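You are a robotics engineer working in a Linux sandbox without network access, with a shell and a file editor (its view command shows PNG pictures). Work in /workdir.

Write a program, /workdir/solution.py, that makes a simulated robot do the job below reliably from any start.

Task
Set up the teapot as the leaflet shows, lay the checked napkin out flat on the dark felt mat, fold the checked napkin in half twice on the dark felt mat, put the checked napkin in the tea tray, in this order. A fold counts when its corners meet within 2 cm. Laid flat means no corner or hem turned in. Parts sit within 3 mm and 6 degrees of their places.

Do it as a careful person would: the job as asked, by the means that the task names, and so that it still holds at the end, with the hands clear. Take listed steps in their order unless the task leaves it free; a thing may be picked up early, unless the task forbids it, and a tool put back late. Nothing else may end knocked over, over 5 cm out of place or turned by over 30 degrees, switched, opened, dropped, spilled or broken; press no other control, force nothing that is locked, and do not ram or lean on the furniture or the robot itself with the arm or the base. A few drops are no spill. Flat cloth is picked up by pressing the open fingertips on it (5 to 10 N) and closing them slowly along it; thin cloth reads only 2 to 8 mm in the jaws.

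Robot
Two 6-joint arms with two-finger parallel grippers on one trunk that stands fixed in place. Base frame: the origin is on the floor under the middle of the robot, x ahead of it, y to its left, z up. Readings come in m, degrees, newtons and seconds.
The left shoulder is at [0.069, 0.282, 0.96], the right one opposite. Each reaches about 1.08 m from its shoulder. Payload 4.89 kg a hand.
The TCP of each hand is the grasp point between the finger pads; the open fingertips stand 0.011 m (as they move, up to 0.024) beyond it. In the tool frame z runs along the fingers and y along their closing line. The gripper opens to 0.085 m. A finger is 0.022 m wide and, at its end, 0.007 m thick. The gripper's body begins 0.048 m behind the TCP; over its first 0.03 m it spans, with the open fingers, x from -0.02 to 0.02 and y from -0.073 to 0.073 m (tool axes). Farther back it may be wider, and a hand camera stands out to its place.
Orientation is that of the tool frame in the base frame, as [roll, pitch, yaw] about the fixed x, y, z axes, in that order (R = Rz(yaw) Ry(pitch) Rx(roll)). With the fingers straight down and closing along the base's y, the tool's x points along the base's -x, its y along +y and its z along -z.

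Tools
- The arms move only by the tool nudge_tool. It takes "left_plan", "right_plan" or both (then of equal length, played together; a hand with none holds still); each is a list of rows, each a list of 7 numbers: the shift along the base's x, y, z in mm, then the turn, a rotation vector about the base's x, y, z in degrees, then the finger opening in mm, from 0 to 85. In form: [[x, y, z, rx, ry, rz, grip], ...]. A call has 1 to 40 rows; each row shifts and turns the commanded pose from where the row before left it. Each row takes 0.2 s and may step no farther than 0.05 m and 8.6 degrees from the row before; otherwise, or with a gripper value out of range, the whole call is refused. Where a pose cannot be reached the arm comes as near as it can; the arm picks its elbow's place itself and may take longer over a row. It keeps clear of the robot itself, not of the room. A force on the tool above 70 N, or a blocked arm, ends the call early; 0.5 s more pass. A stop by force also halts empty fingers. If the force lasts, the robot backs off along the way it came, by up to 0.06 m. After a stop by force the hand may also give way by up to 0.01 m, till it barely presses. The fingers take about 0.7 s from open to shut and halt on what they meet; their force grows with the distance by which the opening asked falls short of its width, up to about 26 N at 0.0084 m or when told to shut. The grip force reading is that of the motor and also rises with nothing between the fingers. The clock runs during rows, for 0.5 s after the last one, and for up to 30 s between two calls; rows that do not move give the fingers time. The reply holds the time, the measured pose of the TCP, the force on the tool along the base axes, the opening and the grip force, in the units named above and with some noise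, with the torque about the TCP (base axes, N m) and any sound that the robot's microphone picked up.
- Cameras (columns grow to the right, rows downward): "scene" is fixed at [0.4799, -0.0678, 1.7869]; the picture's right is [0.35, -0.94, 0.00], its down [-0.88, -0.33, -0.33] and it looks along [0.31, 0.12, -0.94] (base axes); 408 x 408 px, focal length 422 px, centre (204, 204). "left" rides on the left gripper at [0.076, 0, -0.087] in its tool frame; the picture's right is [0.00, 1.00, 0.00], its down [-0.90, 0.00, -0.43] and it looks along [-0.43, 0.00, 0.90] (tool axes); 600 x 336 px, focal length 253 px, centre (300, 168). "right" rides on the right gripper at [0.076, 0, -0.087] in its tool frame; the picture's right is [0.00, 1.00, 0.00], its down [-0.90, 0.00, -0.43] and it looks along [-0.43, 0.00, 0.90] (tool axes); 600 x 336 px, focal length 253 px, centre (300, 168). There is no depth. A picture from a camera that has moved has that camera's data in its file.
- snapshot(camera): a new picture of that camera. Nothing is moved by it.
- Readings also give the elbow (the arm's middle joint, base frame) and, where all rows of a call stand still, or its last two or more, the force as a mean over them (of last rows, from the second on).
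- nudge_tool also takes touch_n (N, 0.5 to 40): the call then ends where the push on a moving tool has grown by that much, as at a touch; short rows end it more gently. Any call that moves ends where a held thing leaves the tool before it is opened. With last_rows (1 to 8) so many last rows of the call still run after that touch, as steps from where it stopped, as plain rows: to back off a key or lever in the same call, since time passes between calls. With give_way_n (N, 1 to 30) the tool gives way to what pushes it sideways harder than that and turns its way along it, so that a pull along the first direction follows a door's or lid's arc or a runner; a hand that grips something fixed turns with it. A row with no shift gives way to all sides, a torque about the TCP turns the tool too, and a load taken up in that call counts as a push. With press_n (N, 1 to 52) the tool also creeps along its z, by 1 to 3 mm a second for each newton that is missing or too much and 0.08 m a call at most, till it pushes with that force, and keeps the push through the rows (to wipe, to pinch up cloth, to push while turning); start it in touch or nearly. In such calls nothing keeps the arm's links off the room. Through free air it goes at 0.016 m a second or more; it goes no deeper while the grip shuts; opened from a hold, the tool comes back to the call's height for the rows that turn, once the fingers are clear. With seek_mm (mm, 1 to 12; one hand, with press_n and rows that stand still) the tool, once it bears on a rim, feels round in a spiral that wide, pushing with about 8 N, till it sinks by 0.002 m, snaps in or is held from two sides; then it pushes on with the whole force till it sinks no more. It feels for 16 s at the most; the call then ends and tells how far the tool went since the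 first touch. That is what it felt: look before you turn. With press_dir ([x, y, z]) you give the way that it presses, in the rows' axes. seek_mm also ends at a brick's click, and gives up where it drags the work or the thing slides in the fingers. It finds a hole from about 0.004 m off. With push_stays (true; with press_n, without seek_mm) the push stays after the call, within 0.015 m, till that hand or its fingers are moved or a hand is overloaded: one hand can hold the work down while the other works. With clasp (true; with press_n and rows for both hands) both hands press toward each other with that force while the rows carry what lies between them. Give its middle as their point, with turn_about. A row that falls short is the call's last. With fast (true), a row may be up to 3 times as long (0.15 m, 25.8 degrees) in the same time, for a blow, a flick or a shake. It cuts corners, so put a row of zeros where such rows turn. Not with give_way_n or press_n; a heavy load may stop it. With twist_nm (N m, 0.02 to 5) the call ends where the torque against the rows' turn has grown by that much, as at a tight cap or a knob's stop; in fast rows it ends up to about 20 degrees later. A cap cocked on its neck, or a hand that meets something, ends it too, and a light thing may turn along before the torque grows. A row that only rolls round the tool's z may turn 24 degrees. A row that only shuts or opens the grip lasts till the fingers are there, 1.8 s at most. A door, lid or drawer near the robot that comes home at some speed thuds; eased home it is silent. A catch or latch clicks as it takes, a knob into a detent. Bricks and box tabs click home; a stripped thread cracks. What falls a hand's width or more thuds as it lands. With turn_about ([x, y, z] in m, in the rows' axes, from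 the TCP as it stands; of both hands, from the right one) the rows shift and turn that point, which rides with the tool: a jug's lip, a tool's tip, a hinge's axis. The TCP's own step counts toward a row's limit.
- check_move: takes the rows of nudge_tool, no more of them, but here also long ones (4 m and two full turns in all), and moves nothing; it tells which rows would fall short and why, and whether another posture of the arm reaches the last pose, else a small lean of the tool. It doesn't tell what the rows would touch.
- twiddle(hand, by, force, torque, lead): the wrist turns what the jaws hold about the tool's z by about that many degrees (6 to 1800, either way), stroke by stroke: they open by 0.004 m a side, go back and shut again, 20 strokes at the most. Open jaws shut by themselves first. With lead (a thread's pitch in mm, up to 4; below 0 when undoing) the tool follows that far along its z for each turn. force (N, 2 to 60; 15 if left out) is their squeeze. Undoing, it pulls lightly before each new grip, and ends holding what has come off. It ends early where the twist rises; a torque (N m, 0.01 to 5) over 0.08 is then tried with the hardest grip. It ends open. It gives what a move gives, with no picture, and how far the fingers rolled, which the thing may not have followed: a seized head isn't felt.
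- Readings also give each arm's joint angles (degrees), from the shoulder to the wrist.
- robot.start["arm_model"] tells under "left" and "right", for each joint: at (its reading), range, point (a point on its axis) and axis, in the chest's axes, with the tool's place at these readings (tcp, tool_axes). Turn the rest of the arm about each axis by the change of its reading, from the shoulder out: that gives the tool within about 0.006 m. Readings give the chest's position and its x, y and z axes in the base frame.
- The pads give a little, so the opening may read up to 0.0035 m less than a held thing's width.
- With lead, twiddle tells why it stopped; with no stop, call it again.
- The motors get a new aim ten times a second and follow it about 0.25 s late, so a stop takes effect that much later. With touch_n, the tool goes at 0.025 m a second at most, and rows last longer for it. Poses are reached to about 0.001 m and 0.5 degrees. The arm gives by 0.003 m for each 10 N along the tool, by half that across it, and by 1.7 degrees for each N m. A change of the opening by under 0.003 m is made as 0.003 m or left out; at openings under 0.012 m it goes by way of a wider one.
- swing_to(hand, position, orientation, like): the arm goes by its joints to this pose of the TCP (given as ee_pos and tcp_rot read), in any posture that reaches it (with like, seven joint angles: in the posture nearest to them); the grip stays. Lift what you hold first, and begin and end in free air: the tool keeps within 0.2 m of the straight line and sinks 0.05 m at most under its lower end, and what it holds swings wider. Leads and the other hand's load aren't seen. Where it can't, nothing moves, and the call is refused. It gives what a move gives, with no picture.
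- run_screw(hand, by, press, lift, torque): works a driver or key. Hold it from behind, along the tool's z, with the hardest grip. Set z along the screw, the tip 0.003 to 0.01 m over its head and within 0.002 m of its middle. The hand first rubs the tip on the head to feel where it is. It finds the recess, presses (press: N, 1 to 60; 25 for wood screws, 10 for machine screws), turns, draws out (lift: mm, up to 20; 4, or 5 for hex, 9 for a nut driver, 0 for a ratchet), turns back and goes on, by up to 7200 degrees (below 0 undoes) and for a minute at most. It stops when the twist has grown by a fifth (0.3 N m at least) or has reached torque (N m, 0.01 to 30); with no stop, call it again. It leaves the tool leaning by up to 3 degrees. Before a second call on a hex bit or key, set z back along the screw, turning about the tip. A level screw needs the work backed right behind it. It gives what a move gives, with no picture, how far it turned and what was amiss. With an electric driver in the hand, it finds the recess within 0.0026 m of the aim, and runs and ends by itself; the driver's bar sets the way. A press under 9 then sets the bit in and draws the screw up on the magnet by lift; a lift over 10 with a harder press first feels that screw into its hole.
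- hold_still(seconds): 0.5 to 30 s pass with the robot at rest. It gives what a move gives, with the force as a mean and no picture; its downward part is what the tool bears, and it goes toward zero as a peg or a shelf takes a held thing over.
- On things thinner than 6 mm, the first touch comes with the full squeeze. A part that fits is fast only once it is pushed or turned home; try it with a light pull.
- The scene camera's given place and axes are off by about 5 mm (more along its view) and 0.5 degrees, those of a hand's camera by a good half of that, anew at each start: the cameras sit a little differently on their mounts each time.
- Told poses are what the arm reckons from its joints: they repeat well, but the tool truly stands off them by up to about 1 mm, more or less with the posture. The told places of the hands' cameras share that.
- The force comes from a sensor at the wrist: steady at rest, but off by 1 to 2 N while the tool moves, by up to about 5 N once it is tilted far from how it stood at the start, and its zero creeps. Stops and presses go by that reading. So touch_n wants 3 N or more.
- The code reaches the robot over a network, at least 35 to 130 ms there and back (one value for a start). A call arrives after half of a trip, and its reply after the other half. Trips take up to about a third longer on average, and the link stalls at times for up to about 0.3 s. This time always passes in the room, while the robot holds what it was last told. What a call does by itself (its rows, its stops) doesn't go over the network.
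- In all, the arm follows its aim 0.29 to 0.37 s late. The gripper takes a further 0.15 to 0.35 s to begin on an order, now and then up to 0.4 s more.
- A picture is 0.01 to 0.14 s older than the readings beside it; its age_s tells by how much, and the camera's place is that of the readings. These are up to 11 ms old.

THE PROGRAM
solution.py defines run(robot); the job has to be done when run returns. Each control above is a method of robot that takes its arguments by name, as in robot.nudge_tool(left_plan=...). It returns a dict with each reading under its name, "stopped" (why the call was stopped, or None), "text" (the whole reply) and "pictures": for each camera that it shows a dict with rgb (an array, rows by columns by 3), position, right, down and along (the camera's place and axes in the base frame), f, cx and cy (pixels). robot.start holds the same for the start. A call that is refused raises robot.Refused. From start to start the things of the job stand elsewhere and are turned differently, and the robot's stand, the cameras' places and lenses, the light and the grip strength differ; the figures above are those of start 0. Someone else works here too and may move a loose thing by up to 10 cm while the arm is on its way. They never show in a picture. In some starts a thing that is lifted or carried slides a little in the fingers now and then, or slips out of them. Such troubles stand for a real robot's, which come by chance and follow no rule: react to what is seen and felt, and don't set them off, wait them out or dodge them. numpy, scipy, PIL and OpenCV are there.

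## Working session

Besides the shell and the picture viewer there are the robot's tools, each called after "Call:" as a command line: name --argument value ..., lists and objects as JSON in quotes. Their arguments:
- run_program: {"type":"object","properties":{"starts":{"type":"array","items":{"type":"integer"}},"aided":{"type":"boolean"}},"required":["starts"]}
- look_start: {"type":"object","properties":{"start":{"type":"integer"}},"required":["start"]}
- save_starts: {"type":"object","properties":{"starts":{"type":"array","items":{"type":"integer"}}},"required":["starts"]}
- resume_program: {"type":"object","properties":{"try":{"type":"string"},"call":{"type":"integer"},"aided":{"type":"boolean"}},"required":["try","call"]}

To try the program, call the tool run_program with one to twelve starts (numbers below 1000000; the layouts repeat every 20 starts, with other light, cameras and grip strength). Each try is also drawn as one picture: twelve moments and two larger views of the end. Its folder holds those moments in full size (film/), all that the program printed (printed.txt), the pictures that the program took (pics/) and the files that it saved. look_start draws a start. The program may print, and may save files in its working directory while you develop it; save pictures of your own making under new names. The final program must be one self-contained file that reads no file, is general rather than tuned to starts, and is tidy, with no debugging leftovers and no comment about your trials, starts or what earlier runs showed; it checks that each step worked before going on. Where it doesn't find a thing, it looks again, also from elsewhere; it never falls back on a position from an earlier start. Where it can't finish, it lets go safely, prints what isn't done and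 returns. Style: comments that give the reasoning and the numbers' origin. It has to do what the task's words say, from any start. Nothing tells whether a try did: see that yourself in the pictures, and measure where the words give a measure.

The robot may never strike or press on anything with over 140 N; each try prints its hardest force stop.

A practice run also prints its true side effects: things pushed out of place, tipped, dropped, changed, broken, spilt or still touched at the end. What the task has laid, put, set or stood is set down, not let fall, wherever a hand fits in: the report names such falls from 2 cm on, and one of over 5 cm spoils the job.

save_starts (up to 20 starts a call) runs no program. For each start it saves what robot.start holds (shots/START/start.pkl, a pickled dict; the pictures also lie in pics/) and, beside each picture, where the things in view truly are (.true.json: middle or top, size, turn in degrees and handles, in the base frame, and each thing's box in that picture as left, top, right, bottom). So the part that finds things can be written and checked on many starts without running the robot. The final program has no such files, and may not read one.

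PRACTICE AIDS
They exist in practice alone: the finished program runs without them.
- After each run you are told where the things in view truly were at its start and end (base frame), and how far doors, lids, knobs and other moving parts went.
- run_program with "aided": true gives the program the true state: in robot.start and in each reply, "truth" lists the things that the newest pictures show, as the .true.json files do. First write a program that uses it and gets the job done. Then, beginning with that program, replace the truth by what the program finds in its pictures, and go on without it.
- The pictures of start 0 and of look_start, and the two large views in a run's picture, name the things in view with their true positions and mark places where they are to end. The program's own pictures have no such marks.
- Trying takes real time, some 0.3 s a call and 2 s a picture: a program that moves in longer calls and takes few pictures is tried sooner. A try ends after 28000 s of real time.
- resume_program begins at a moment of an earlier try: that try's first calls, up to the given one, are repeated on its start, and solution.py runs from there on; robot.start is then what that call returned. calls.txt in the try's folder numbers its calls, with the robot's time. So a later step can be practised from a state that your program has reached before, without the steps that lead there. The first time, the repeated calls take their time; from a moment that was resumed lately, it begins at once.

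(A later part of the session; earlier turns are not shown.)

```bash
cd /workdir/dev; cat p5_sheet.py p6_napkin.py
```

```text
# ---------------------------------------------------------------- seeing the napkin
# Measured on the napkin lying flat: a 278 mm square with seven stripes each way, 12 mm wide.
# The outer stripes run 14 mm from two neighbouring hems and 25 mm from the other two.

NAPKIN = 278 * MM
MARGINS = (14.3, 25.5)


class Corner:
    """A point of the outline; `inward` halves its angle. `score` (up to 1) tells how well the
    stripes there fit a true corner."""

    def __init__(self, p, inward, score=0.0):
        self.p, self.inward, self.score = p, inward, score

    @property
    def true(self):
        return self.score > 0.75


def corner_patterns(steps):
    """How red a corner is along its two hems, for each pair of margins and small errors in them."""
    def stripes(margin):
        return ramp(np.abs(wrap(steps - margin, NAPKIN / MM / 7)), 8, 4)

    patterns = []
    for a, b, off_a, off_b in itertools.product(MARGINS, MARGINS, (-2.5, 0, 2.5), (-2.5, 0, 2.5)):
        pattern = np.add.outer(stripes(a + off_a), stripes(b + off_b)).ravel()
        patterns.append(unit(pattern - pattern.mean()))
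    return np.array(patterns)


class Sheet:
    """The napkin in one picture, redrawn in 1 mm cells as seen from straight above."""

    STEPS = np.arange(3, 37, 1.5)
    PATTERNS = corner_patterns(STEPS)

    def __init__(self, view, low, high, z):
        self.view, self.low, self.z = view, np.array(low[:2]), z
        x, y = np.meshgrid(np.arange(low[0], high[0], MM), np.arange(low[1], high[1], MM), indexing="ij")
        self.grid = np.dstack([x, y])
        pixels = view.pixel(np.dstack([x, y, np.full(x.shape, z)]))
        # Tints (red, blue) against the felt: cream (0.06, -0.13), stripe (0.22, -0.14), table
        # (-0.14, -0.18), tray (0.21, -0.35). Glare washes them out, but only the cloth glares in red.
        red, blue = view.tint()
        fit = np.maximum(ramp(red - blue, 0.07, 0.19) * ramp(blue, -0.29, -0.21),
                         ramp(view.smooth[..., 0], 215, 235) * ramp(blue, -0.2, -0.12) * ramp(red, -0.08, -0.03))
        blind = cv2.dilate(view.hidden().astype(np.uint8), np.ones((5, 5)))
        self.blind = view.sample(blind, pixels) > 0
        self.red = np.clip(view.sample(red.astype(np.float32), pixels), 0.06, 0.4)
        cloth = (view.sample(fit.astype(np.float32), pixels) > 0.5) & ~self.blind
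        cloth = ndimage.binary_fill_holes(ndimage.binary_closing(ndimage.binary_opening(cloth), iterations=2))
        labels, count = ndimage.label(cloth)
        # Only the napkin has both cream and deep red in it.
        cream, crossings = (np.bincount(labels[part], minlength=count + 2)[1:] for part in (self.red < 0.12, self.red > 0.3))
        likeness = np.minimum(cream / 10, crossings)
        self.found = likeness.max() > 60
        self.mask = labels == likeness.argmax() + 1
        if self.found:
            line = max(cv2.findContours(self.mask.astype(np.uint8), cv2.RETR_EXTERNAL, cv2.CHAIN_APPROX_NONE)[0], key=len)
            run = np.r_[0, np.cumsum(np.linalg.norm(np.diff(line[:, 0], axis=0), axis=1))]
            cells = line[np.searchsorted(run, np.arange(run[-1])), 0, ::-1]  # one for each millimetre
            self.outline = self.sharpened(ndimage.gaussian_filter1d(self.points(cells), 1.0, axis=0, mode="wrap"))
            self.middle = self.points(np.argwhere(self.mask)).mean(0)
            self.share = cv2.contourArea(self.outline[:, :2].astype(np.float32)) / NAPKIN ** 2
            unseen = ndimage.binary_dilation(np.pad(self.blind[1:-1, 1:-1], 1, constant_values=True), iterations=3)
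            self.cut = unseen[tuple(cells.T)]

    def points(self, cells):
        return np.c_[self.low + cells * MM, np.full(len(cells), self.z)]

    def sharpened(self, line):
        """Blur spreads the bright cloth's tint by a pixel or two; its edge is where the colour changes fastest."""
        outward = unit(np.cross(np.roll(line, -4, 0) - np.roll(line, 4, 0), UP))
        outward *= np.sign(((line - line.mean(0)) * outward).sum())
        steps = np.arange(-6, 3.1, 0.5) * MM
        colours = self.view.sample(self.view.smooth, self.view.pixel(line[:, None] + steps[:, None] * outward[:, None]))
        slope = ndimage.uniform_filter1d(np.linalg.norm(colours[:, 4:] - colours[:, :-4], axis=2), 7, axis=0, mode="wrap")
        return line + ndimage.uniform_filter1d(steps[2:-2][slope.argmax(1)], 7, mode="wrap")[:, None] * outward

    def values(self, image, points):
        return ndimage.map_coordinates(image.astype(np.float32), ((points[..., :2] - self.low) / MM).T, order=1).T

    def corner(self, index):
        """The outline at this index, taken for a corner."""
        def stretch(way, start, end):
            return self.outline.take(index + way * np.arange(start, end), axis=0, mode="wrap")

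        point = self.outline[index]
        near = np.argwhere(self.mask & (np.linalg.norm(self.grid - point[:2], axis=2) < 35 * MM))
        best = Corner(point, unit(self.points(near).mean(0) - point))
        for length in (16, 28):  # a hem may soon vanish under another layer
            sides = [stretch(way, 4, length) for way in (-1, 1)]
            hems = [unit(side[-4:].mean(0) - side[:4].mean(0)) for side in sides]
            if abs(hems[0] @ hems[1]) > 0.45:
                continue
            back_to_tip = np.linalg.lstsq(np.c_[hems[0], -hems[1]], sides[1].mean(0) - sides[0].mean(0), rcond=None)[0]
            tip = sides[0].mean(0) + back_to_tip[0] * hems[0]
            patch = tip + MM * (self.STEPS[:, None, None] * hems[0] + self.STEPS[None, :, None] * hems[1])
            red = (self.values(self.red, patch) * self.values(self.mask, patch)).ravel()
            score = (self.PATTERNS @ unit(red - red.mean())).max() - 20 * max(apart(tip, point) - 3 * MM, 0)
            if score > max(best.score, 0.5):
                best = Corner(tip, unit(hems[0] + hems[1]), score)
        return best

    def corners(self):
        """The outline's sharp outward bends, the likeliest true corner first."""
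        back, ahead = (unit(np.roll(self.outline, way, 0) - self.outline) for way in (18, -18))
        sharp = (back * ahead).sum(1)
        peaks = (sharp == ndimage.maximum_filter1d(sharp, 21, mode="wrap")) & (sharp > -0.7)
        peaks &= self.values(self.mask, self.outline + 4 * MM * unit(back + ahead)) > 0.5
        peaks &= ~ndimage.maximum_filter1d(self.cut, 25, mode="wrap")
        return sorted(map(self.corner, np.flatnonzero(peaks)), key=lambda corner: -corner.score)

    def extreme(self, measure):
        """The corner at which `measure`, one value for each point of the outline, is greatest."""
        blunt = self.corner(int(measure.argmax()))
        return max([blunt, *(corner for corner in self.corners() if apart(corner.p, blunt.p) < 15 * MM)],
                   key=lambda corner: corner.score)

    def square(self):
        """The four corners of a napkin that lies more or less open: near left, near right, far left, far right."""
        yaw = wrap(self.box()[0].yaw, 90)
        return [self.extreme(self.outline @ toward(yaw + turn)) for turn in (135, -135, 45, -45)]

    def box(self):
        """The tightest rectangle round the outline: its frame, with x along the shorter side,
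        and its half sides."""
        middle, sides, angle = cv2.minAreaRect((self.outline[:, :2] / MM).astype(np.float32))
        return upright(at(np.array(middle) * MM, self.z), angle + 90 * (sides[0] > sides[1])), np.sort(sides) * MM / 2


# ---------------------------------------------------------------- handling the napkin

class Setback(Exception):
    """The napkin got away or does not lie as it should; it is put down and looked at anew."""


def tips(hand):
    return hand.pose.out((0, 0, tip_reach(hand.opening)))


def tilted(pose, degrees, yaw):
    """A shut tool's pose swung about its fingertips, so that they point `degrees` more toward `yaw`."""
    tip = pose.out((0, 0, tip_reach(0)))
    R = turned(-degrees * toward(yaw + 90)) @ pose.R
    return Pose(tip - tip_reach(0) * R[:, 2], R)


def reachable(hand, poses):
    """The first of the poses that the hand reaches with 15 mm to spare, else the nearest."""
    return max(poses, key=lambda pose: min(hand.slack(pose), 15 * MM))


class Napkin:
    """Flattens, folds and stows the napkin.

    A grip on cloth bears under 3 N, so nothing is pulled taut by force: the hands keep to
    distances that the cloth is known to span.
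    """

    def __init__(self, table):
        self.table, self.rig = table, table.rig
        self.left, self.right = self.hands = table.rig.hands
        self.mat = table.place[MAT]
        # Which way the open side of the first fold faces, so that both hands reach for both folds.
        self.slant = 49 - 68 * self.mat.p[1]

    # -- looking

    def sheet(self, view, middle, radius, hand=None):
        low = np.maximum(middle[:2] - radius, (self.table.front, -np.inf))
        high = np.minimum(middle[:2] + radius, (self.mat.p[0] + (MAT_HALF + 70) * MM, np.inf))
        return Sheet(view, low, high, self.table.ground(middle, hand) + 2 * MM)

    def find(self):
        """Where the napkin lies, from the scene camera or else from the hands' cameras."""
        self.table.park()
        sheet = self.sheet(self.table.scene(), self.mat.p, 0.75)
        for aside in (0, 0.35, -0.3):
            if not sheet.found:
                sheet = self.look(self.mat.p + (0, aside, 0))
        if not sheet.found:
            raise Stuck("the napkin is not to be seen")
        return sheet.middle

    def look(self, middle, height=0.44, hand=None):
        """The napkin from above; the fingers leave 0.8 times the camera's height free."""
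        def pose(lean):
            eye = at(middle, self.mat.p[2] + height) - height * np.tan(np.radians(16 + lean)) * toward(0)
            return tool(eye - tool((0, 0, 0), 0, lean).out(CAMERA.p), 0, lean)

        if hand is None:
            hand = max(self.hands, key=lambda hand: hand.slack(pose(0)))
            self.table.park(*(other for other in self.hands if other is not hand))
        hand.grip = OPEN
        self.table.travel(hand, reachable(hand, map(pose, (-8, 0, 10, 20))))
        hand.set_grip(OPEN)
        sheet = self.sheet(hand.view(), middle, 0.35, hand)
        seen("look", sheet)
        return sheet

    def survey(self):
        sheet = self.look(self.find())
        if not sheet.found:
            raise Setback("the napkin is not where it was")
        return sheet

    # -- gripping

    def holds(self, hand):
        """Empty jaws read 0, a pinched single layer about 2 mm."""
        return hand.grip == 0 and hand.opening > 1.0

    def on_cloth(self, hand, point, span, yaw, lean):
        """The pose with the fingertips round `point` and their lowest edge on what the cloth lies on."""
        return tips_at(at(point, self.table.ground(point, hand) + 11 * MM * abs(np.sin(np.radians(lean)))), span, yaw, lean)

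    def lower(self, poses):
        """Brings the fingertips to 4 mm over their places, from where press_n takes over."""
        self.rig.go({hand: [pose.raised(max(hand.pose.p[2] - pose.p[2], 0.05)), pose.raised(0.04)]
                     for hand, pose in poses.items()})
        self.rig.go({hand: [pose.raised(4 * MM)] for hand, pose in poses.items()}, speed=0.08, rest=1)

    def pinch_pose(self, hand, point, yaw, span):
        """The most upright pose with the open fingertips round `point` that the hand reaches, or None."""
        azimuth = heading(point - hand.base) + 10 * hand.side
        yaw = azimuth + np.clip(wrap(yaw - azimuth), -150, 150)  # the wrist's stop
        away = 1 if abs(yaw - azimuth) < 90 else -1
        for lean in range(0, 31, 5):
            pose = self.on_cloth(hand, point, span, yaw, away * lean)
            if hand.reaches(pose, pose.raised(0.08)) and \
                    self.table.clearance(pose.out(gripper_points(span)), self.table.posts()) > 3 * MM:
                return pose
        return None

    def pinch(self, poses, span, press=7.0, still=None):
        """Presses the open fingertips on the cloth and closes them along it.

        `still` gives for a hand the direction of the finger that is to stay where it is. The
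        last 17 mm are closed lifted: fingers that rub on the felt never reach their full squeeze.
        """
        self.rig.set_grips({hand: span for hand in poses})
        self.lower(poses)
        snap("touch", *(hand.name for hand in poses))
        widths = np.linspace(span, 17, int((span - 17) / 4) + 1)
        plans = {}
        for hand, pose in poses.items():
            drift = unit(at(pose.R[:, 1], 0)) * np.sign(pose.R[:, 1] @ still[hand]) * np.linalg.norm(still[hand]) if still else np.zeros(3)
            plans[hand] = [[0] * 6 + [span]] * 5 + [[*drift * (widths[0] - widths[1]) / 2, 0, 0, 0, width]
                                                    for width in widths[1:]] + [[0] * 6 + [17]] * 3
            hand.grip = 0
        self.rig.nudge(plans, press_n=press, press_dir=[0, 0, -1])
        self.rig.nudge({hand: [[0, 0, 4, 0, 0, 0, 17], [0] * 6 + [17]] for hand in poses})
        self.shut(*poses)
        return all(self.holds(hand) for hand in poses)

    def unpinch(self, hands, span):
        """A pinch played backward: it spreads the ridge out again."""
        self.rig.nudge({hand: [[0] * 7] * 5 + [[0] * 6 + [width] for width in (*range(13, span, 4), span, span)]
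                        for hand in hands}, press_n=4, press_dir=[0, 0, -1])
        for hand in hands:
            hand.grip = span
        self.rig.go({hand: [backed(hand.pose, 0.06)] for hand in hands}, speed=0.1)

    def shut(self, *hands):
        for _ in range(2):  # a call ends early when one of two hands comes up empty
            if not self.rig.nudge({hand: [[0] * 7] for hand in hands}):
                break
        note("shut", [(hand.name, round(hand.opening, 1), self.rig.reading[hand.name + "_gripper_force"]) for hand in hands])

    def take_corner(self, hand, corner, slack=None):
        """Pinches a corner into a ridge along its diagonal, after a look from close by.

        `slack` points along a hem that the other hand holds: the finger on that side stays put.
        """
        for span, inset, press in ((42, 34, 7), (50, 44, 9), (42, 30, 10)):
            pose = self.pinch_pose(hand, corner.p + inset * MM * corner.inward, heading(corner.inward), span)
            if pose is None:
                break
            hand.set_grip(OPEN)
            self.table.travel(hand, pose.raised(0.08))
            sheet = self.sheet(hand.view(), corner.p, 0.12, hand)
            seen("close", sheet)
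            near = [other for other in sheet.corners() if apart(other.p, corner.p) < 0.03] if sheet.found else []
            if near:
                corner = max(near, key=lambda other: other.score - apart(other.p, corner.p) / 0.03)
            elif sheet.values(sheet.mask, (corner.p + inset * MM * corner.inward)[None])[0] < 0.5:
< truncated lines 292-348 >
...ne[1] - hand.base), lean) for point in line)
                if hand.reaches(poses[hand], end, poses[hand].raised(0.05), end.raised(0.05)):
                    break
            hand.grip = 0
        self.drag(poses, {hand: end - start for hand, (start, end) in lines.items()}, 4)

    def is_flat(self, sheet):
        """A full square with four true corners, on the mat; a turned-in hem or corner leaves a gap."""
        corners = sheet.square()
        ring = (np.array([corners[k].p[:2] for k in (0, 1, 3, 2)]) / MM).astype(np.float32)
        gap = max(cv2.pointPolygonTest(ring, tuple(point), True) for point in sheet.outline[::3, :2] / MM) * MM
        shortest = np.linalg.norm(ring - np.roll(ring, 1, 0), axis=1).min() * MM
        inside = np.abs(self.mat.into(sheet.outline)[:, :2]).max() < MAT_HALF * MM
        note("flat?", sheet.share, shortest, gap, inside, [round(c.score, 2) for c in corners], sheet.cut.sum())
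        return sheet.share > 0.972 and shortest > NAPKIN - 7 * MM and gap < 8 * MM and inside \
            and all(corner.true for corner in corners)

    def flatten(self):
        for attempt in range(3):
            sheet = self.survey()
            if sheet.share < 0.6 or attempt > 0:
                self.take_hem(sheet)
                self.lay()
                sheet = self.look(self.mat.p)
            for way in (-1, 1) * 3:
                if not sheet.found or sheet.share < 0.55:
                    break
                if self.is_flat(sheet):
                    return sheet
                sheet = self.look(self.smooth(sheet, way))
        raise Stuck("the napkin does not lie flat")

    def smooth(self, sheet, way):
        """Draws the near (-1) or the far (1) corners out to where those of a flat napkin would be.
        What trails comes out smooth; a hem that is turned under unrolls by half of the way drawn."""
        corners = sheet.square()
        near, far = corners[:2], corners[2:]
        led = far if way > 0 else near
        across = sum(left.p - right.p for left, right in (near, far))
        along = sum(b.p - a.p for a, b in zip(near, far))
        yaw = np.clip((heading(along) + heading(across) - 90) / 2, -6, 6)
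        extent = np.ptp(sheet.outline @ toward(yaw))
        lack = max(NAPKIN - min(extent, *(apart(a.p, b.p) for a, b in zip(near, far))), 0)
        hem = np.mean([corner.p for corner in led], axis=0)
        middle = hem + way * (2 * lack + 0.012 - NAPKIN / 2) * toward(yaw) - self.mat.p
        frame = upright(at(self.mat.p + np.clip(middle, (-0.034, -0.025, 0), (0.025, 0.025, 0)), sheet.z), yaw)
        lines = {}
        for hand, corner in zip(self.hands, led):
            start = corner.p + 0.024 * unit(corner.inward + unit(sheet.middle - corner.p))
            goal = frame.out((way * (NAPKIN / 2 - 0.017), hand.side * (NAPKIN / 2 - 0.016), 0))
            lines[hand] = start, goal
        note("smooth", way, yaw, lack, frame.p, [b - a for a, b in lines.values()], [c.score for c in corners])
        self.stroke(lines)
        return frame.p

    def gets_at(self, hand, corner):
        return self.pinch_pose(hand, corner.p + 0.034 * corner.inward, heading(corner.inward), 42) is not None

    def farthest(self, hand, near, *held):
        """Looks round `near` for the corner that lies farthest from the held points."""
        sheet = self.look(near, 0.34, hand)
        if not sheet.found:
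            raise Setback("the napkin is not where it was laid")
        return sheet.extreme(np.min([np.linalg.norm((sheet.outline - point)[:, :2], axis=1) for point in held], axis=0))

    def take_hem(self, sheet):
        """Gets two neighbouring corners of a crumpled napkin into the hands.

        Drawn out by one corner it makes a kite, whose tail is the opposite corner. Hung from
        both it makes a triangle, whose tip is a neighbour of each.
        """
        left, right = self.hands
        corners = [corner for corner in sheet.corners() if self.gets_at(left, corner)]
        if not corners:
            self.fetch(sheet)
        self.table.park(right)
        # What sticks out farthest is more often a corner than a fold.
        self.take_corner(left, max(corners, key=lambda corner: corner.score + apart(corner.p, sheet.middle) / 0.3))
        self.draw_out()
        head = tips(left)
        tail = self.farthest(right, head - 0.29 * toward(90), head)
        self.carry({left: [left.pose.moved(-0.02 * toward(90))]})
        tail = self.take_corner(right, tail)
        self.hang(0, min(apart(tail.p, head) - 0.02, 0.3), [(-0.05, 0.22, 10), (0.1, 0.24, 25)],
                  [(0.08, 0.19, 25), (0.01, 0.13, 15), (-0.11, 0.04, 0), (-0.15, 0.012, 0)])
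        ends = tips(left), tips(right)
        self.let_go(left)
        tip = self.farthest(left, np.mean(ends, axis=0) + 0.13 * toward(0), *ends)
        self.carry({right: [right.pose.moved(0.015 * unit(at(tip.p - ends[1], 0)))]})
        self.take_corner(left, tip, ends[1] - tip.p)

    def fetch(self, sheet):
        """Brings the napkin onto the mat from where the left hand cannot get at it."""
        inner = ndimage.distance_transform_edt(sheet.mask)
        point = sheet.points(np.argwhere(inner == inner.max()))[0]
        for hand in self.right, self.left:
            pose = self.pinch_pose(hand, point, heading(point - hand.base), 55)
            if pose:
                self.table.park(*(other for other in self.hands if other is not hand))
                self.table.travel(hand, pose.raised(0.08))
                if self.pinch({hand: pose}, 55):
                    self.carry({hand: [hand.pose.moved((-0.05, 0, 0.25))]})
                raise Setback("the napkin lay out of reach")
        raise Stuck("no hand reaches the napkin")

    def draw_out(self):
        """Hangs the napkin from the left hand and lays it along the table's front, its head to the left."""
        hand = self.left

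        def pose(y, height, tilt):
            point = (self.table.front + 0.13, hand.base[1] + y, self.table.level[hand] + height)
            return tips_at(point, 0, -90, tilt)

        start = hand.pose
        self.carry({hand: [start.raised(0.08), between(start, pose(-0.3, 0.4, 0), [0.6])[0].raised(0.15), pose(-0.52, 0.4, 20)]})
        self.carry({hand: [pose(-0.5, 0.36, 20), pose(-0.36, 0.27, 20), pose(-0.17, 0.05, 20), pose(-0.08, 0.015, 20)]})

    def hang(self, splay, spacing, *legs):
        """Lifts the napkin with both hands and takes it through the stops of `legs`: x from the
        mat's middle, height, and how far the fingers tilt away from the robot at the least.

        splay: by how much the pinched ridges point toward the robot rather than at each other.
        """
        def pose(hand, x, height, least):
            point = at(self.mat.p + (x, hand.side * spacing / 2, 0), self.table.level[hand] + height)
            return reachable(hand, (tilted(tips_at(point, 0, -hand.side * (90 + splay)), tilt, 0) for tilt in range(least, 70, 5)))

        inward = unit(at(tips(self.right) - tips(self.left), 0)) * 0.008
        self.carry({hand: [hand.pose.moved(hand.side * inward + 0.06 * UP)] for hand in self.hands}, speed=0.08)
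        for leg in legs:
            self.carry({hand: [pose(hand, *stop) for stop in leg] for hand in self.hands})
            snap("hang", "scene", "right")

    def lay(self):
        """With the fingers nearly level the pinched ridges point down, and the napkin hangs open."""
        self.hang(45, min(apart(tips(self.left), tips(self.right)) + 0.01, 0.21), [(-0.05, 0.2, 30), (-0.13, 0.31, 65)],
                  [(-0.15, 0.26, 65), (-0.06, 0.18, 60), (0.08, 0.04, 35), (0.12, 0.012, 25)])
        self.let_go(*self.hands, opening=22)

    # -- folding

    def drape(self, middle, yaw):
        """Lifts the ridge that the hands hold, so that the two halves hang against each other, and
        lays them round `middle`, trailing toward `yaw`."""
        ends = [tips(hand) for hand in self.hands]
        bar = upright(np.mean(ends, axis=0), heading(ends[0] - ends[1]) - 90)
        holds = {hand: bar.inverse() @ hand.pose.raised(bar.p[2] - end[2]) for hand, end in zip(self.hands, ends)}

        def pose(hand, place, x, height, least):
            frame = upright(at(place.p, self.table.level[hand]), place.yaw)
            return reachable(hand, (frame @ Pose((x, 0, height), turned([0, -tilt, 0])) @ holds[hand]
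                                    for tilt in range(least, 61, 5)))

        def through(place, *stops):
            self.carry({hand: [pose(hand, place, *stop) for stop in stops] for hand in self.hands}, speed=0.1)

        through(bar, (0, 0.06, 0))
        through(upright((bar.p + middle) / 2, (bar.yaw + yaw) / 2), (0.02, 0.16, 15))
        through(upright(middle, yaw), (0.125, 0.15, 40))
        snap("drape", "scene")
        through(upright(middle, yaw), (0.115, 0.12, 45), (0.005, 0.025, 50), (-0.05, 0.01, 50))
        # The lower fingers lie under the fold: they stay down while the jaws open, then slide out.
        for hand in self.hands:
            hand.grip = 16
        self.rig.go({hand: [hand.pose.raised(6 * MM)] for hand in self.hands}, rest=4)
        self.rig.go({hand: [backed(hand.pose, 0.04)] for hand in self.hands}, speed=0.05)
        self.rig.go({hand: [hand.pose.raised(0.07)] for hand in self.hands})

    def folded(self, middle, length, width, height):
        """Looks at the folded napkin. Layers that are off by d widen its outline by d / 2 or more."""
        sheet = self.look(middle, height)
        if not sheet.found or sheet.cut.any():
            sheet = self.survey()
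        frame, half = sheet.box()
        note("folded?", half * 2, sheet.share, frame.yaw, frame.p)
        if not np.all(np.abs(2 * half - (width, length) - 4 * MM) < 14 * MM) or sheet.share < 0.93 * length * width / NAPKIN ** 2:
            raise Setback("the corners do not meet")
        return sheet

    def fold_once(self, sheet):
        """Pinches the middles of the side hems. The fold is laid aslant, so that the hands can
        stand side by side along the next one."""
        corners = np.array([corner.p for corner in sheet.square()])
        ends = (corners[:2] + corners[2:]) / 2
        poses = {hand: self.pinch_pose(hand, end + 0.018 * unit(other - end), heading(other - end), 45)
                 for hand, end, other in zip(self.hands, ends, ends[::-1])}
        for hand, pose in poses.items():
            self.table.travel(hand, pose.raised(0.1))
        if not self.pinch(poses, 45):
            raise Setback("a hem could not be pinched up")
        middle = self.mat.p + (-0.02, 0.02 - 0.05 * self.mat.p[1], 0)
        self.drape(middle, self.slant)
        return self.folded(middle, NAPKIN, NAPKIN / 2, 0.36)

    def on_edge(self, hand, point, yaw, span, lean, inset):
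        """The pose that puts the fingertips' lowest edge `inset` inside the napkin's edge near
        `point`, after a look from close by."""
        edge = upright(point, yaw)
        pose = self.on_cloth(hand, edge.out((inset + 11 * MM * np.cos(np.radians(lean)), 0, 0)), span, yaw, lean)
        hand.set_grip(OPEN)
        self.table.travel(hand, reachable(hand, (tilted(backed(pose, 0.06), tilt, 0) for tilt in range(0, 21, 5))))
        close = self.sheet(hand.view(), point, 0.06, hand)
        seen("close", close)
        x, y, _ = edge.into(close.outline).T if close.found else np.zeros((3, 0))
        under = (np.abs(x) < 0.018) & (np.abs(np.abs(y) - span * MM / 2) < 0.006)
        if not under.any():
            raise Setback("the napkin is not where it was")
        note("edge", hand.name, np.percentile(x[under], [0, 50, 100]) / MM)
        return pose.moved(np.median(x[under]) * edge.R[:, 0])

    def fold_twice(self, sheet):
        """Fingertips on top move only the top layer. So that is first drawn back a little; then
        the left fingertips bear on the lower layer's hem, and the top layer rides along."""
        frame, half = sheet.box()
        across = frame.R[:, 0] * np.sign(frame.R[:, 0] @ toward(self.slant))
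        fold, hem = frame.p - half[0] * across, frame.p + half[0] * across
        for back, inset in (12, -1), (7, -2), (5, -3):
            pose = self.pinch_pose(self.right, fold + 0.035 * across, heading(across), 70)
            self.table.park(self.left)
            self.right.set_grip(70)
            self.table.travel(self.right, pose.raised(0.05))
            self.drag({self.right: pose}, {self.right: -back * MM * across}, 3)
            poses = {self.right: self.on_edge(self.right, fold, heading(across), 48, 10, 1 * MM),
                     self.left: self.on_edge(self.left, hem, heading(-across), 48, 13, inset * MM)}
            # A ridge of one layer reads 2.0 mm, one of two layers 2.8 mm or more.
            if self.pinch(poses, 48, press=5) and self.left.opening > 2.5:
                snap("f2", "left", "right")
                # The nearer to the robot's middle line, the better both hands reach.
                middle = self.mat.p - (0, 0.045 + 0.3 * self.mat.p[1], 0)
                self.drape(middle, 0)
                return self.folded(middle, NAPKIN / 2, NAPKIN / 2, 0.3)
            snap("f2no", "left", "right")
            self.unpinch(self.hands, 48)
        raise Setback("the two layers could not be pinched up together")

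    # -- into the tray

    def stow(self, sheet):
        """Draws the napkin over the rim by the corner where all four layers are joined. Its loose
        corners trail all the way, so none gets turned under."""
        hand, tray = self.right, self.table.place[TRAY].p
        frame, half = sheet.box()
        corner = min((frame.out((x * half[0], y * half[1], 0)) for x in (1, -1) for y in (1, -1)), key=lambda p: p[0] + p[1])
        inward = unit(frame.p - corner)
        pose = self.pinch_pose(hand, corner + 0.022 * inward, heading(inward), 66)
        self.table.park(self.left)
        self.table.travel(hand, pose.raised(0.08))
        if not self.pinch({hand: pose}, 66, press=4):
            raise Setback("the folded napkin could not be pinched up")

        def stop(x, y, height, yaw):
            return tips_at(at(tray + (x, y, 0), self.table.ground(tray, hand) + height), 0, yaw, 20)

        self.carry({hand: [hand.pose.moved(0.04 * UP - 0.02 * inward), stop(-0.07, 0.115, 0.05, 65), stop(-0.06, -0.05, 0.05, 85)]}, speed=0.06)
        self.carry({hand: [stop(-0.075, -0.065, 0.035, 70), stop(-0.128, -0.063, 0.012, 45), stop(-0.133, -0.063, 0.007, 45)]}, speed=0.06)
        self.let_go(hand, opening=50)
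        self.folded(tray + (-0.08, -0.01, 0), NAPKIN / 2, NAPKIN / 2, 0.28)

    def finish(self):
        for _ in range(8):
            try:
                return self.stow(self.fold_twice(self.fold_once(self.flatten())))
            except Setback as setback:
                print("starting on the napkin again:", setback)
                self.put_down()
        raise Stuck("the napkin is not folded and in the tray")
```

```bash
cd /workdir/dev; sed -n 150,222p p6_napkin.py; cat p3_table.py
```

```text
                break
            hand.set_grip(OPEN)
            self.table.travel(hand, pose.raised(0.08))
            sheet = self.sheet(hand.view(), corner.p, 0.12, hand)
            seen("close", sheet)
            near = [other for other in sheet.corners() if apart(other.p, corner.p) < 0.03] if sheet.found else []
            if near:
                corner = max(near, key=lambda other: other.score - apart(other.p, corner.p) / 0.03)
            elif sheet.values(sheet.mask, (corner.p + inset * MM * corner.inward)[None])[0] < 0.5:
                break
            pose = self.pinch_pose(hand, corner.p + inset * MM * corner.inward, heading(corner.inward), span) or pose
            if self.pinch({hand: pose}, span, press, None if slack is None else {hand: unit(slack)}):
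                return corner
            self.let_go(hand)
        raise Setback("a corner could not be pinched up")

    def carry(self, paths, speed=0.12, **how):
        """Moves the hands that hold the napkin, and makes sure that they still do."""
        for hand, path in paths.items():
            if not hand.reaches(*path, spare=0):
                note("REACH", hand.name, [round(hand.slack(p), 3) for p in path])
        stopped = self.rig.go(paths, speed=speed, rest=1, **how)
        if stopped or not all(self.holds(hand) for hand in paths):
            note("lost", stopped, [hand.opening for hand in self.hands])
            raise Setback("the napkin slipped")

    def let_go(self, *hands, opening=40):
        self.rig.nudge({hand: [[0] * 6 + [width] for width in (*range(14, opening, 7), opening, opening)] for hand in hands})
        for hand in hands:
            hand.grip = opening
        self.rig.go({hand: [backed(hand.pose, 0.06)] for hand in hands}, speed=0.08)

    def put_down(self):
        """Sets down whatever the hands still hold, over the mat's left half, and lets go."""
        holding = [hand for hand in self.hands if self.holds(hand)]
        idle = [hand for hand in self.hands if hand not in holding]
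        if idle:
            self.let_go(*idle)
            self.table.park(*idle)
        for hand in holding if len(holding) == 1 and tips(holding[0])[2] > self.mat.p[2] + 0.03 else ():
            low = tips_at(at(self.mat.p + (-0.08, 0.06, 0), self.table.level[hand] + 0.02), 0, yaw_and_swing(hand.pose)[0])
            hand.go(low.moved(0.04 * toward(0)).raised(max(hand.pose.p[2] - low.p[2], 0.2)), low, speed=0.12)
        if len(holding) == 2:
            self.rig.go({hand: [hand.pose.raised(min(0, self.mat.p[2] + 0.02 - tips(hand)[2]))] for hand in holding}, speed=0.08)
        if holding:
            self.let_go(*holding)

    # -- laying it flat

    def drag(self, poses, shifts, press):
        """Presses the fingertips on the cloth and draws them along, all hands in step. The pads
        grip the cloth better than what lies under it does, so it goes along until it is taut."""
        self.lower(poses)
        count = int(max(np.linalg.norm(shift) for shift in shifts.values()) / (8 * MM)) + 4
        rest = {hand: [[0] * 6 + [hand.grip]] for hand in poses}
        self.rig.nudge({hand: rest[hand] * 5 + [[*at(shift, 0) / MM / count, 0, 0, 0, hand.grip]] * count + rest[hand]
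                        for hand, shift in shifts.items()}, press_n=press, press_dir=[0, 0, -1])
        snap("drag", *(hand.name for hand in poses))
        self.rig.go({hand: [hand.pose.raised(0.05)] for hand in poses}, speed=0.1)

    def stroke(self, lines):
        """Draws the shut fingertips along each hand's line."""
        poses = {}
        for hand, line in lines.items():
            for lean in range(0, 46, 5):
                poses[hand], end = (self.on_cloth(hand, point, 0, heading(line[1] - hand.base), lean) for point in line)
                if hand.reaches(poses[hand], end, poses[hand].raised(0.05), end.raised(0.05)):
                    break
            hand.grip = 0
        self.drag(poses, {hand: end - start for hand, (start, end) in lines.items()}, 4)

    def is_flat(self, sheet):
        """A full square with four true corners, on the mat; a turned-in hem or corner leaves a gap."""


# ---------------------------------------------------------------- what stands where

PARTS = (GLASS, TEALIGHT, CROSS, POT, INFUSER, LID)  # in the leaflet's order


def note(*words):
    print(*words)


class Table:
    """Knows where things stand, finds them again, and moves the hands safely among them."""

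    def __init__(self, rig):
        self.rig = rig
        self.place = {}                      # thing -> its pose when last seen
        self.level = {}                      # hand -> height of the felt as that arm reckons it
        self.scene_shift = np.zeros(3)       # what the scene camera's findings are off by
        self.front = 0.0                     # x of the table's near edge

    # -- surveying

    def parked(self, hand):
        """Beside and in front of the table, out of the scene camera's sight lines."""
        return tool((hand.base[0] + 0.36, hand.base[1] + hand.side * 0.03, hand.base[2] + 0.05))

    def park(self, *hands):
        for hand in hands or self.rig.hands:
            if np.linalg.norm(hand.pose.p - self.parked(hand).p) > 0.02:
                self.travel(hand, self.parked(hand))

    def scene(self):
        view = self.rig.scene()
        view.camera = view.camera.moved(self.scene_shift)
        return view

    def survey(self):
        """Calibrates the cameras and finds mat, tray, warmer and the loose parts."""
        rig = self.rig
        rig.go({hand: [self.parked(hand)] for hand in rig.hands})
        view = self.scene()
        found = MAT.candidates(view, (0.5, -0.6), (1.1, 0.6), TABLE + MAT_THICK * MM, 1)
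        if not found or found[0][1] < 0.3:
            raise Stuck("the felt mat is not to be seen")
        rough = MAT.fit(view, found[0][0], (10, 10, 0, 0, 0, 5))[0]
        rig.cast = colour_cast(view, rough)
        for hand in rig.hands:
            self.place[MAT] = self.calibrate(hand, rough)
        self.scene_shift = at(self.place[MAT].p - rough.p, 0)
        self.front = self.place[MAT].p[0] - (MAT_HALF + 35) * MM
        view = self.scene()
        middle = self.place[MAT].p
        found = TRAY.candidates(view, middle - (0.3, 0.7, 0), middle + (0.3, 0.7, 0), TABLE, 1)
        if not found or found[0][1] < 0.3:
            raise Stuck("the tea tray is not to be seen")
        self.place[TRAY] = TRAY.fit(view, found[0][0], (10, 10, 0, 0, 0, 5))[0]
        for thing in (WARMER, *PARTS):
            self.spot(thing, view)

    def calibrate(self, hand, mat):
        """Looks at the mat from two sides: the fingers tell the camera's mount, the mat's
        edges (a 36 cm square) its place and height, the felt the colour cast."""
        pictures = [self.rig.robot.start["pictures"][hand.name]]
        for yaw, back, lean in ((-20, 0.12, 0), (-50, 0.17, 15)):
            hand.go(tool(mat.p - back * toward(hand.side * yaw) + 0.24 * UP, hand.side * yaw, lean), rest=1)
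            pictures.append(hand.picture())
        hand.go(self.parked(hand))
        mount, share = camera_on_tool(pictures)
        if share > 0.5:
            hand.mount = mount
        views = [hand.view(picture) for picture in pictures[1:]]
        fits = [MAT.fit(view, mat, (15, 15, 5, 0, 0, 3), reaches=(16, 8, 4, 2, 1.5, 1.5))[0] for view in views]
        mat = upright(np.mean([fit.p for fit in fits], axis=0), fits[0].yaw)
        hand.cast = colour_cast(views[0], mat)
        self.level[hand] = mat.p[2]
        note("cal", hand.name, share, mount.p - CAMERA.p, [f.p for f in fits], hand.cast)
        return mat

    def ground(self, xy, hand=None):
        """Height of what lies under xy: felt, tray or bare table."""
        felt = self.level[hand or self.rig.right]
        if np.all(np.abs(self.place[TRAY].into(at(xy, 0))[:2]) < TRAY_INSIDE * MM):
            return felt + (TRAY_FLOOR - MAT_THICK) * MM
        if np.all(np.abs(self.place[MAT].into(at(xy, 0))[:2]) < MAT_HALF * MM):
            return felt
        return felt - MAT_THICK * MM

    def spot(self, thing, view):
        """Looks for a thing in a scene picture, first where it last was. Tells whether it was found."""
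        middle, last = self.place[MAT].p, self.place.get(thing)
        # Wood is as warm as amber glass, and the leaflet's drawings are as blue as the warmer.
        least = 0.7 if thing is GLASS else 0.45
        if last:
            for pose, score in thing.candidates(view, last.p - 0.008, last.p + 0.008, middle[2], 1):
                if score > least and abs(wrap(pose.yaw - last.yaw, 90 if thing is CROSS else 180)) * thing.turns < 10:
                    return True
        for pose, score in thing.candidates(view, middle - (0.25, 0.65, 0), middle + (0.25, 0.6, 0), middle[2], 8):
            if score > least and (thing is not WARMER or self.ground(pose.p) > self.ground(middle)):
                self.place[thing] = upright(at(pose.p, self.ground(pose.p)), pose.yaw)
                return True
        return False

    def others(self, thing):
        return [(other, pose) for other, pose in self.place.items() if other is not thing and other.solid.any()]

    def measure(self, thing, view, near, radius, z=None):
        """The thing's exact pose in a hand's picture, searched within `radius` of `near`, or None."""
        best, best_share = None, 0.55
        for rough, score in thing.candidates(view, near - radius, near + radius, near[2] if z is None else z, 3):
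            if score < 0.2 or best_share > 0.75:
                break
            for flip in (0, 180) if thing is POT else (0,):  # from afar, spout and handle look alike
                pose, share = thing.fit(view, upright(rough.p, rough.yaw + flip), (5, 5, 2, 3, 3, 5 * thing.turns),
                                        self.others(thing), reaches=(6, 4, 2.5, 1.5, 1.5))
                if share > best_share:
                    best, best_share = pose, share
        note("measure", thing.name, None if best is None else (best.p, best.yaw, best.tilt), best_share)
        return best

    def refit(self, thing, view, pose):
        """The exact pose of a thing that is known to a few millimetres, or None if it is not there."""
        best, best_share = None, 0.45
        for shift in np.array([(0, 0, 0), (0, 0, -1), (1, 0, 0), (-1, 0, 0), (0, 1, 0), (0, -1, 0), (0, 0, 1)]) * 2.5 * MM:
            fit, share = thing.fit(view, pose, (3, 3, 3, 3, 3, 4 * thing.turns), self.others(thing),
                                   reaches=(5, 3, 2, 1.5, 1.5), start=pose.moved(shift))
            if share > best_share + 0.02:
                best, best_share = fit, share
            if best_share > 0.85:
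                break
        note("refit", thing.name, None if best is None else ((best.p - pose.p) / MM, wrap(best.yaw - pose.yaw), best.tilt), best_share)
        return best

    def search(self, thing):
        """Looks the table over with the hands' cameras for a part that the scene camera does not show."""
        middle = self.place[MAT].p
        for hand, aside in ((self.rig.right, 0.0), (self.rig.right, -0.28), (self.rig.left, 0.12), (self.rig.left, 0.35)):
            for ahead in (-0.1, 0.08):
                spot = middle + (ahead, aside, 0)
                self.travel(hand, tool(spot + (-0.05, 0, 0.17), 0, 5))
                view = hand.view()
                pose = self.measure(thing, view, spot, 0.2, self.ground(spot, hand))
                if pose:
                    self.place[thing] = pose
                    return
            self.park(hand)
        raise Stuck(f"the {thing.name} is not to be found")

    # -- keeping clear

    def posts(self, skip=()):
        return np.concatenate([thing.posts_at(pose) for thing, pose in self.place.items() if thing not in skip])

    def clearance(self, points, posts):
        """Least distance from the points to the posts, or to the leaflet that leans back
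        from about 8 cm behind the mat."""
        middle = self.place[MAT].p
        leaflet = middle[0] + (MAT_HALF + 70) * MM + 0.4 * (points[:, 2] - middle[2]) - points[:, 0]
        low, high = points.min(0) - 0.1, points.max(0) + 0.1
        posts = posts[np.all((posts[:, :2] > low[:2]) & (posts[:, :2] < high[:2]), axis=1)]
        gaps = np.maximum(np.linalg.norm(points[:, None, :2] - posts[:, :2], axis=2) - posts[:, 2],
                          points[:, None, 2] - posts[:, 3])
        return min(gaps.min(initial=0.1), leaflet.min())

    def route(self, start, via, goal, points, posts, margin):
        """Poses from start by way of `via` to goal, each raised as far as the posts ask, and those raises."""
        run = np.cumsum([0, apart(start.p, via), apart(via, goal.p) + 1e-6])
        shares = np.linspace(0, 1, int(max(run[2] / 0.015, swept_angle(start, goal) / 6, abs(start.p[2] - goal.p[2]) / 0.02)) + 2)
        poses = between(start, goal, shares)
        raises = []
        for pose, share in zip(poses, shares):
            pose.p[:2] = [np.interp(share * run[2], run, corners) for corners in zip(start.p[:2], via, goal.p[:2])]
            spots = pose.out(points)
            near = posts[np.linalg.norm(posts[:, :2] - pose.p[:2], axis=1) < 0.2 + posts[:, 2]]
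            over = np.linalg.norm(spots[:, None, :2] - near[:, :2], axis=2) < near[:, 2] + margin
            raises.append((near[:, 3] + 0.6 * margin - spots[:, 2:])[over].max(initial=0))
        # The arm rounds corners, so it climbs two steps early and not much steeper than 45 degrees.
        steps = np.abs(np.subtract.outer(*[np.arange(len(poses))] * 2))
        raises = (np.array(raises) - 0.02 * np.maximum(steps - 1, 0)).max(1)
        return [pose.raised(height) for pose, height in zip(poses, raises)], raises

    def travel(self, hand, goal, load=None, skip=(), land=True):
        """Goes to `goal` over or round what stands about; without `land` it stays above what is there.

        A load (points in the tool frame) goes slowly and by the lowest way, so that it does
        not fall far if it slips. Returns why the move stopped early, or None.
        """
        start, posts, points = hand.pose, self.posts(skip), gripper_points(hand.opening)
        vias, margin, speed = [start.p[:2]], 25 * MM, 0.22
        if load is not None:
            points, margin, speed = np.concatenate([points, load]), 14 * MM, 0.1
            middle, way = (start.p + goal.p) / 2, goal.p - start.p
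            vias += [(middle + along * way + aside * unit(np.cross(UP, way)))[:2]
                     for along in (-0.5, -0.25, 0, 0.25, 0.5) for aside in (-0.18, -0.12, -0.06, 0.06, 0.12, 0.18)]

        def cost(route):
            poses, raises = route
            lengths = np.linalg.norm(np.diff([pose.p for pose in poses], axis=0), axis=1)
            beyond = min(pose.p[0] for pose in poses) < min(start.p[0], goal.p[0], self.front + 0.04) - 0.01
            return lengths @ (1 + (raises[1:] / 0.025) ** 2) + 10 * beyond + 10 * (not hand.reaches(*poses, spare=0))

        poses, raises = min((self.route(start, via, goal, points, posts, margin) for via in vias), key=cost)
        legs = [[poses[0]]] * bool(raises[0] > 3 * MM) + [poses[1:]] + [[goal]] * bool(land and raises[-1] > 0)
        for leg in legs:
            stopped = hand.go(*leg, speed=speed)
            if stopped:
                return stopped
        return None
```

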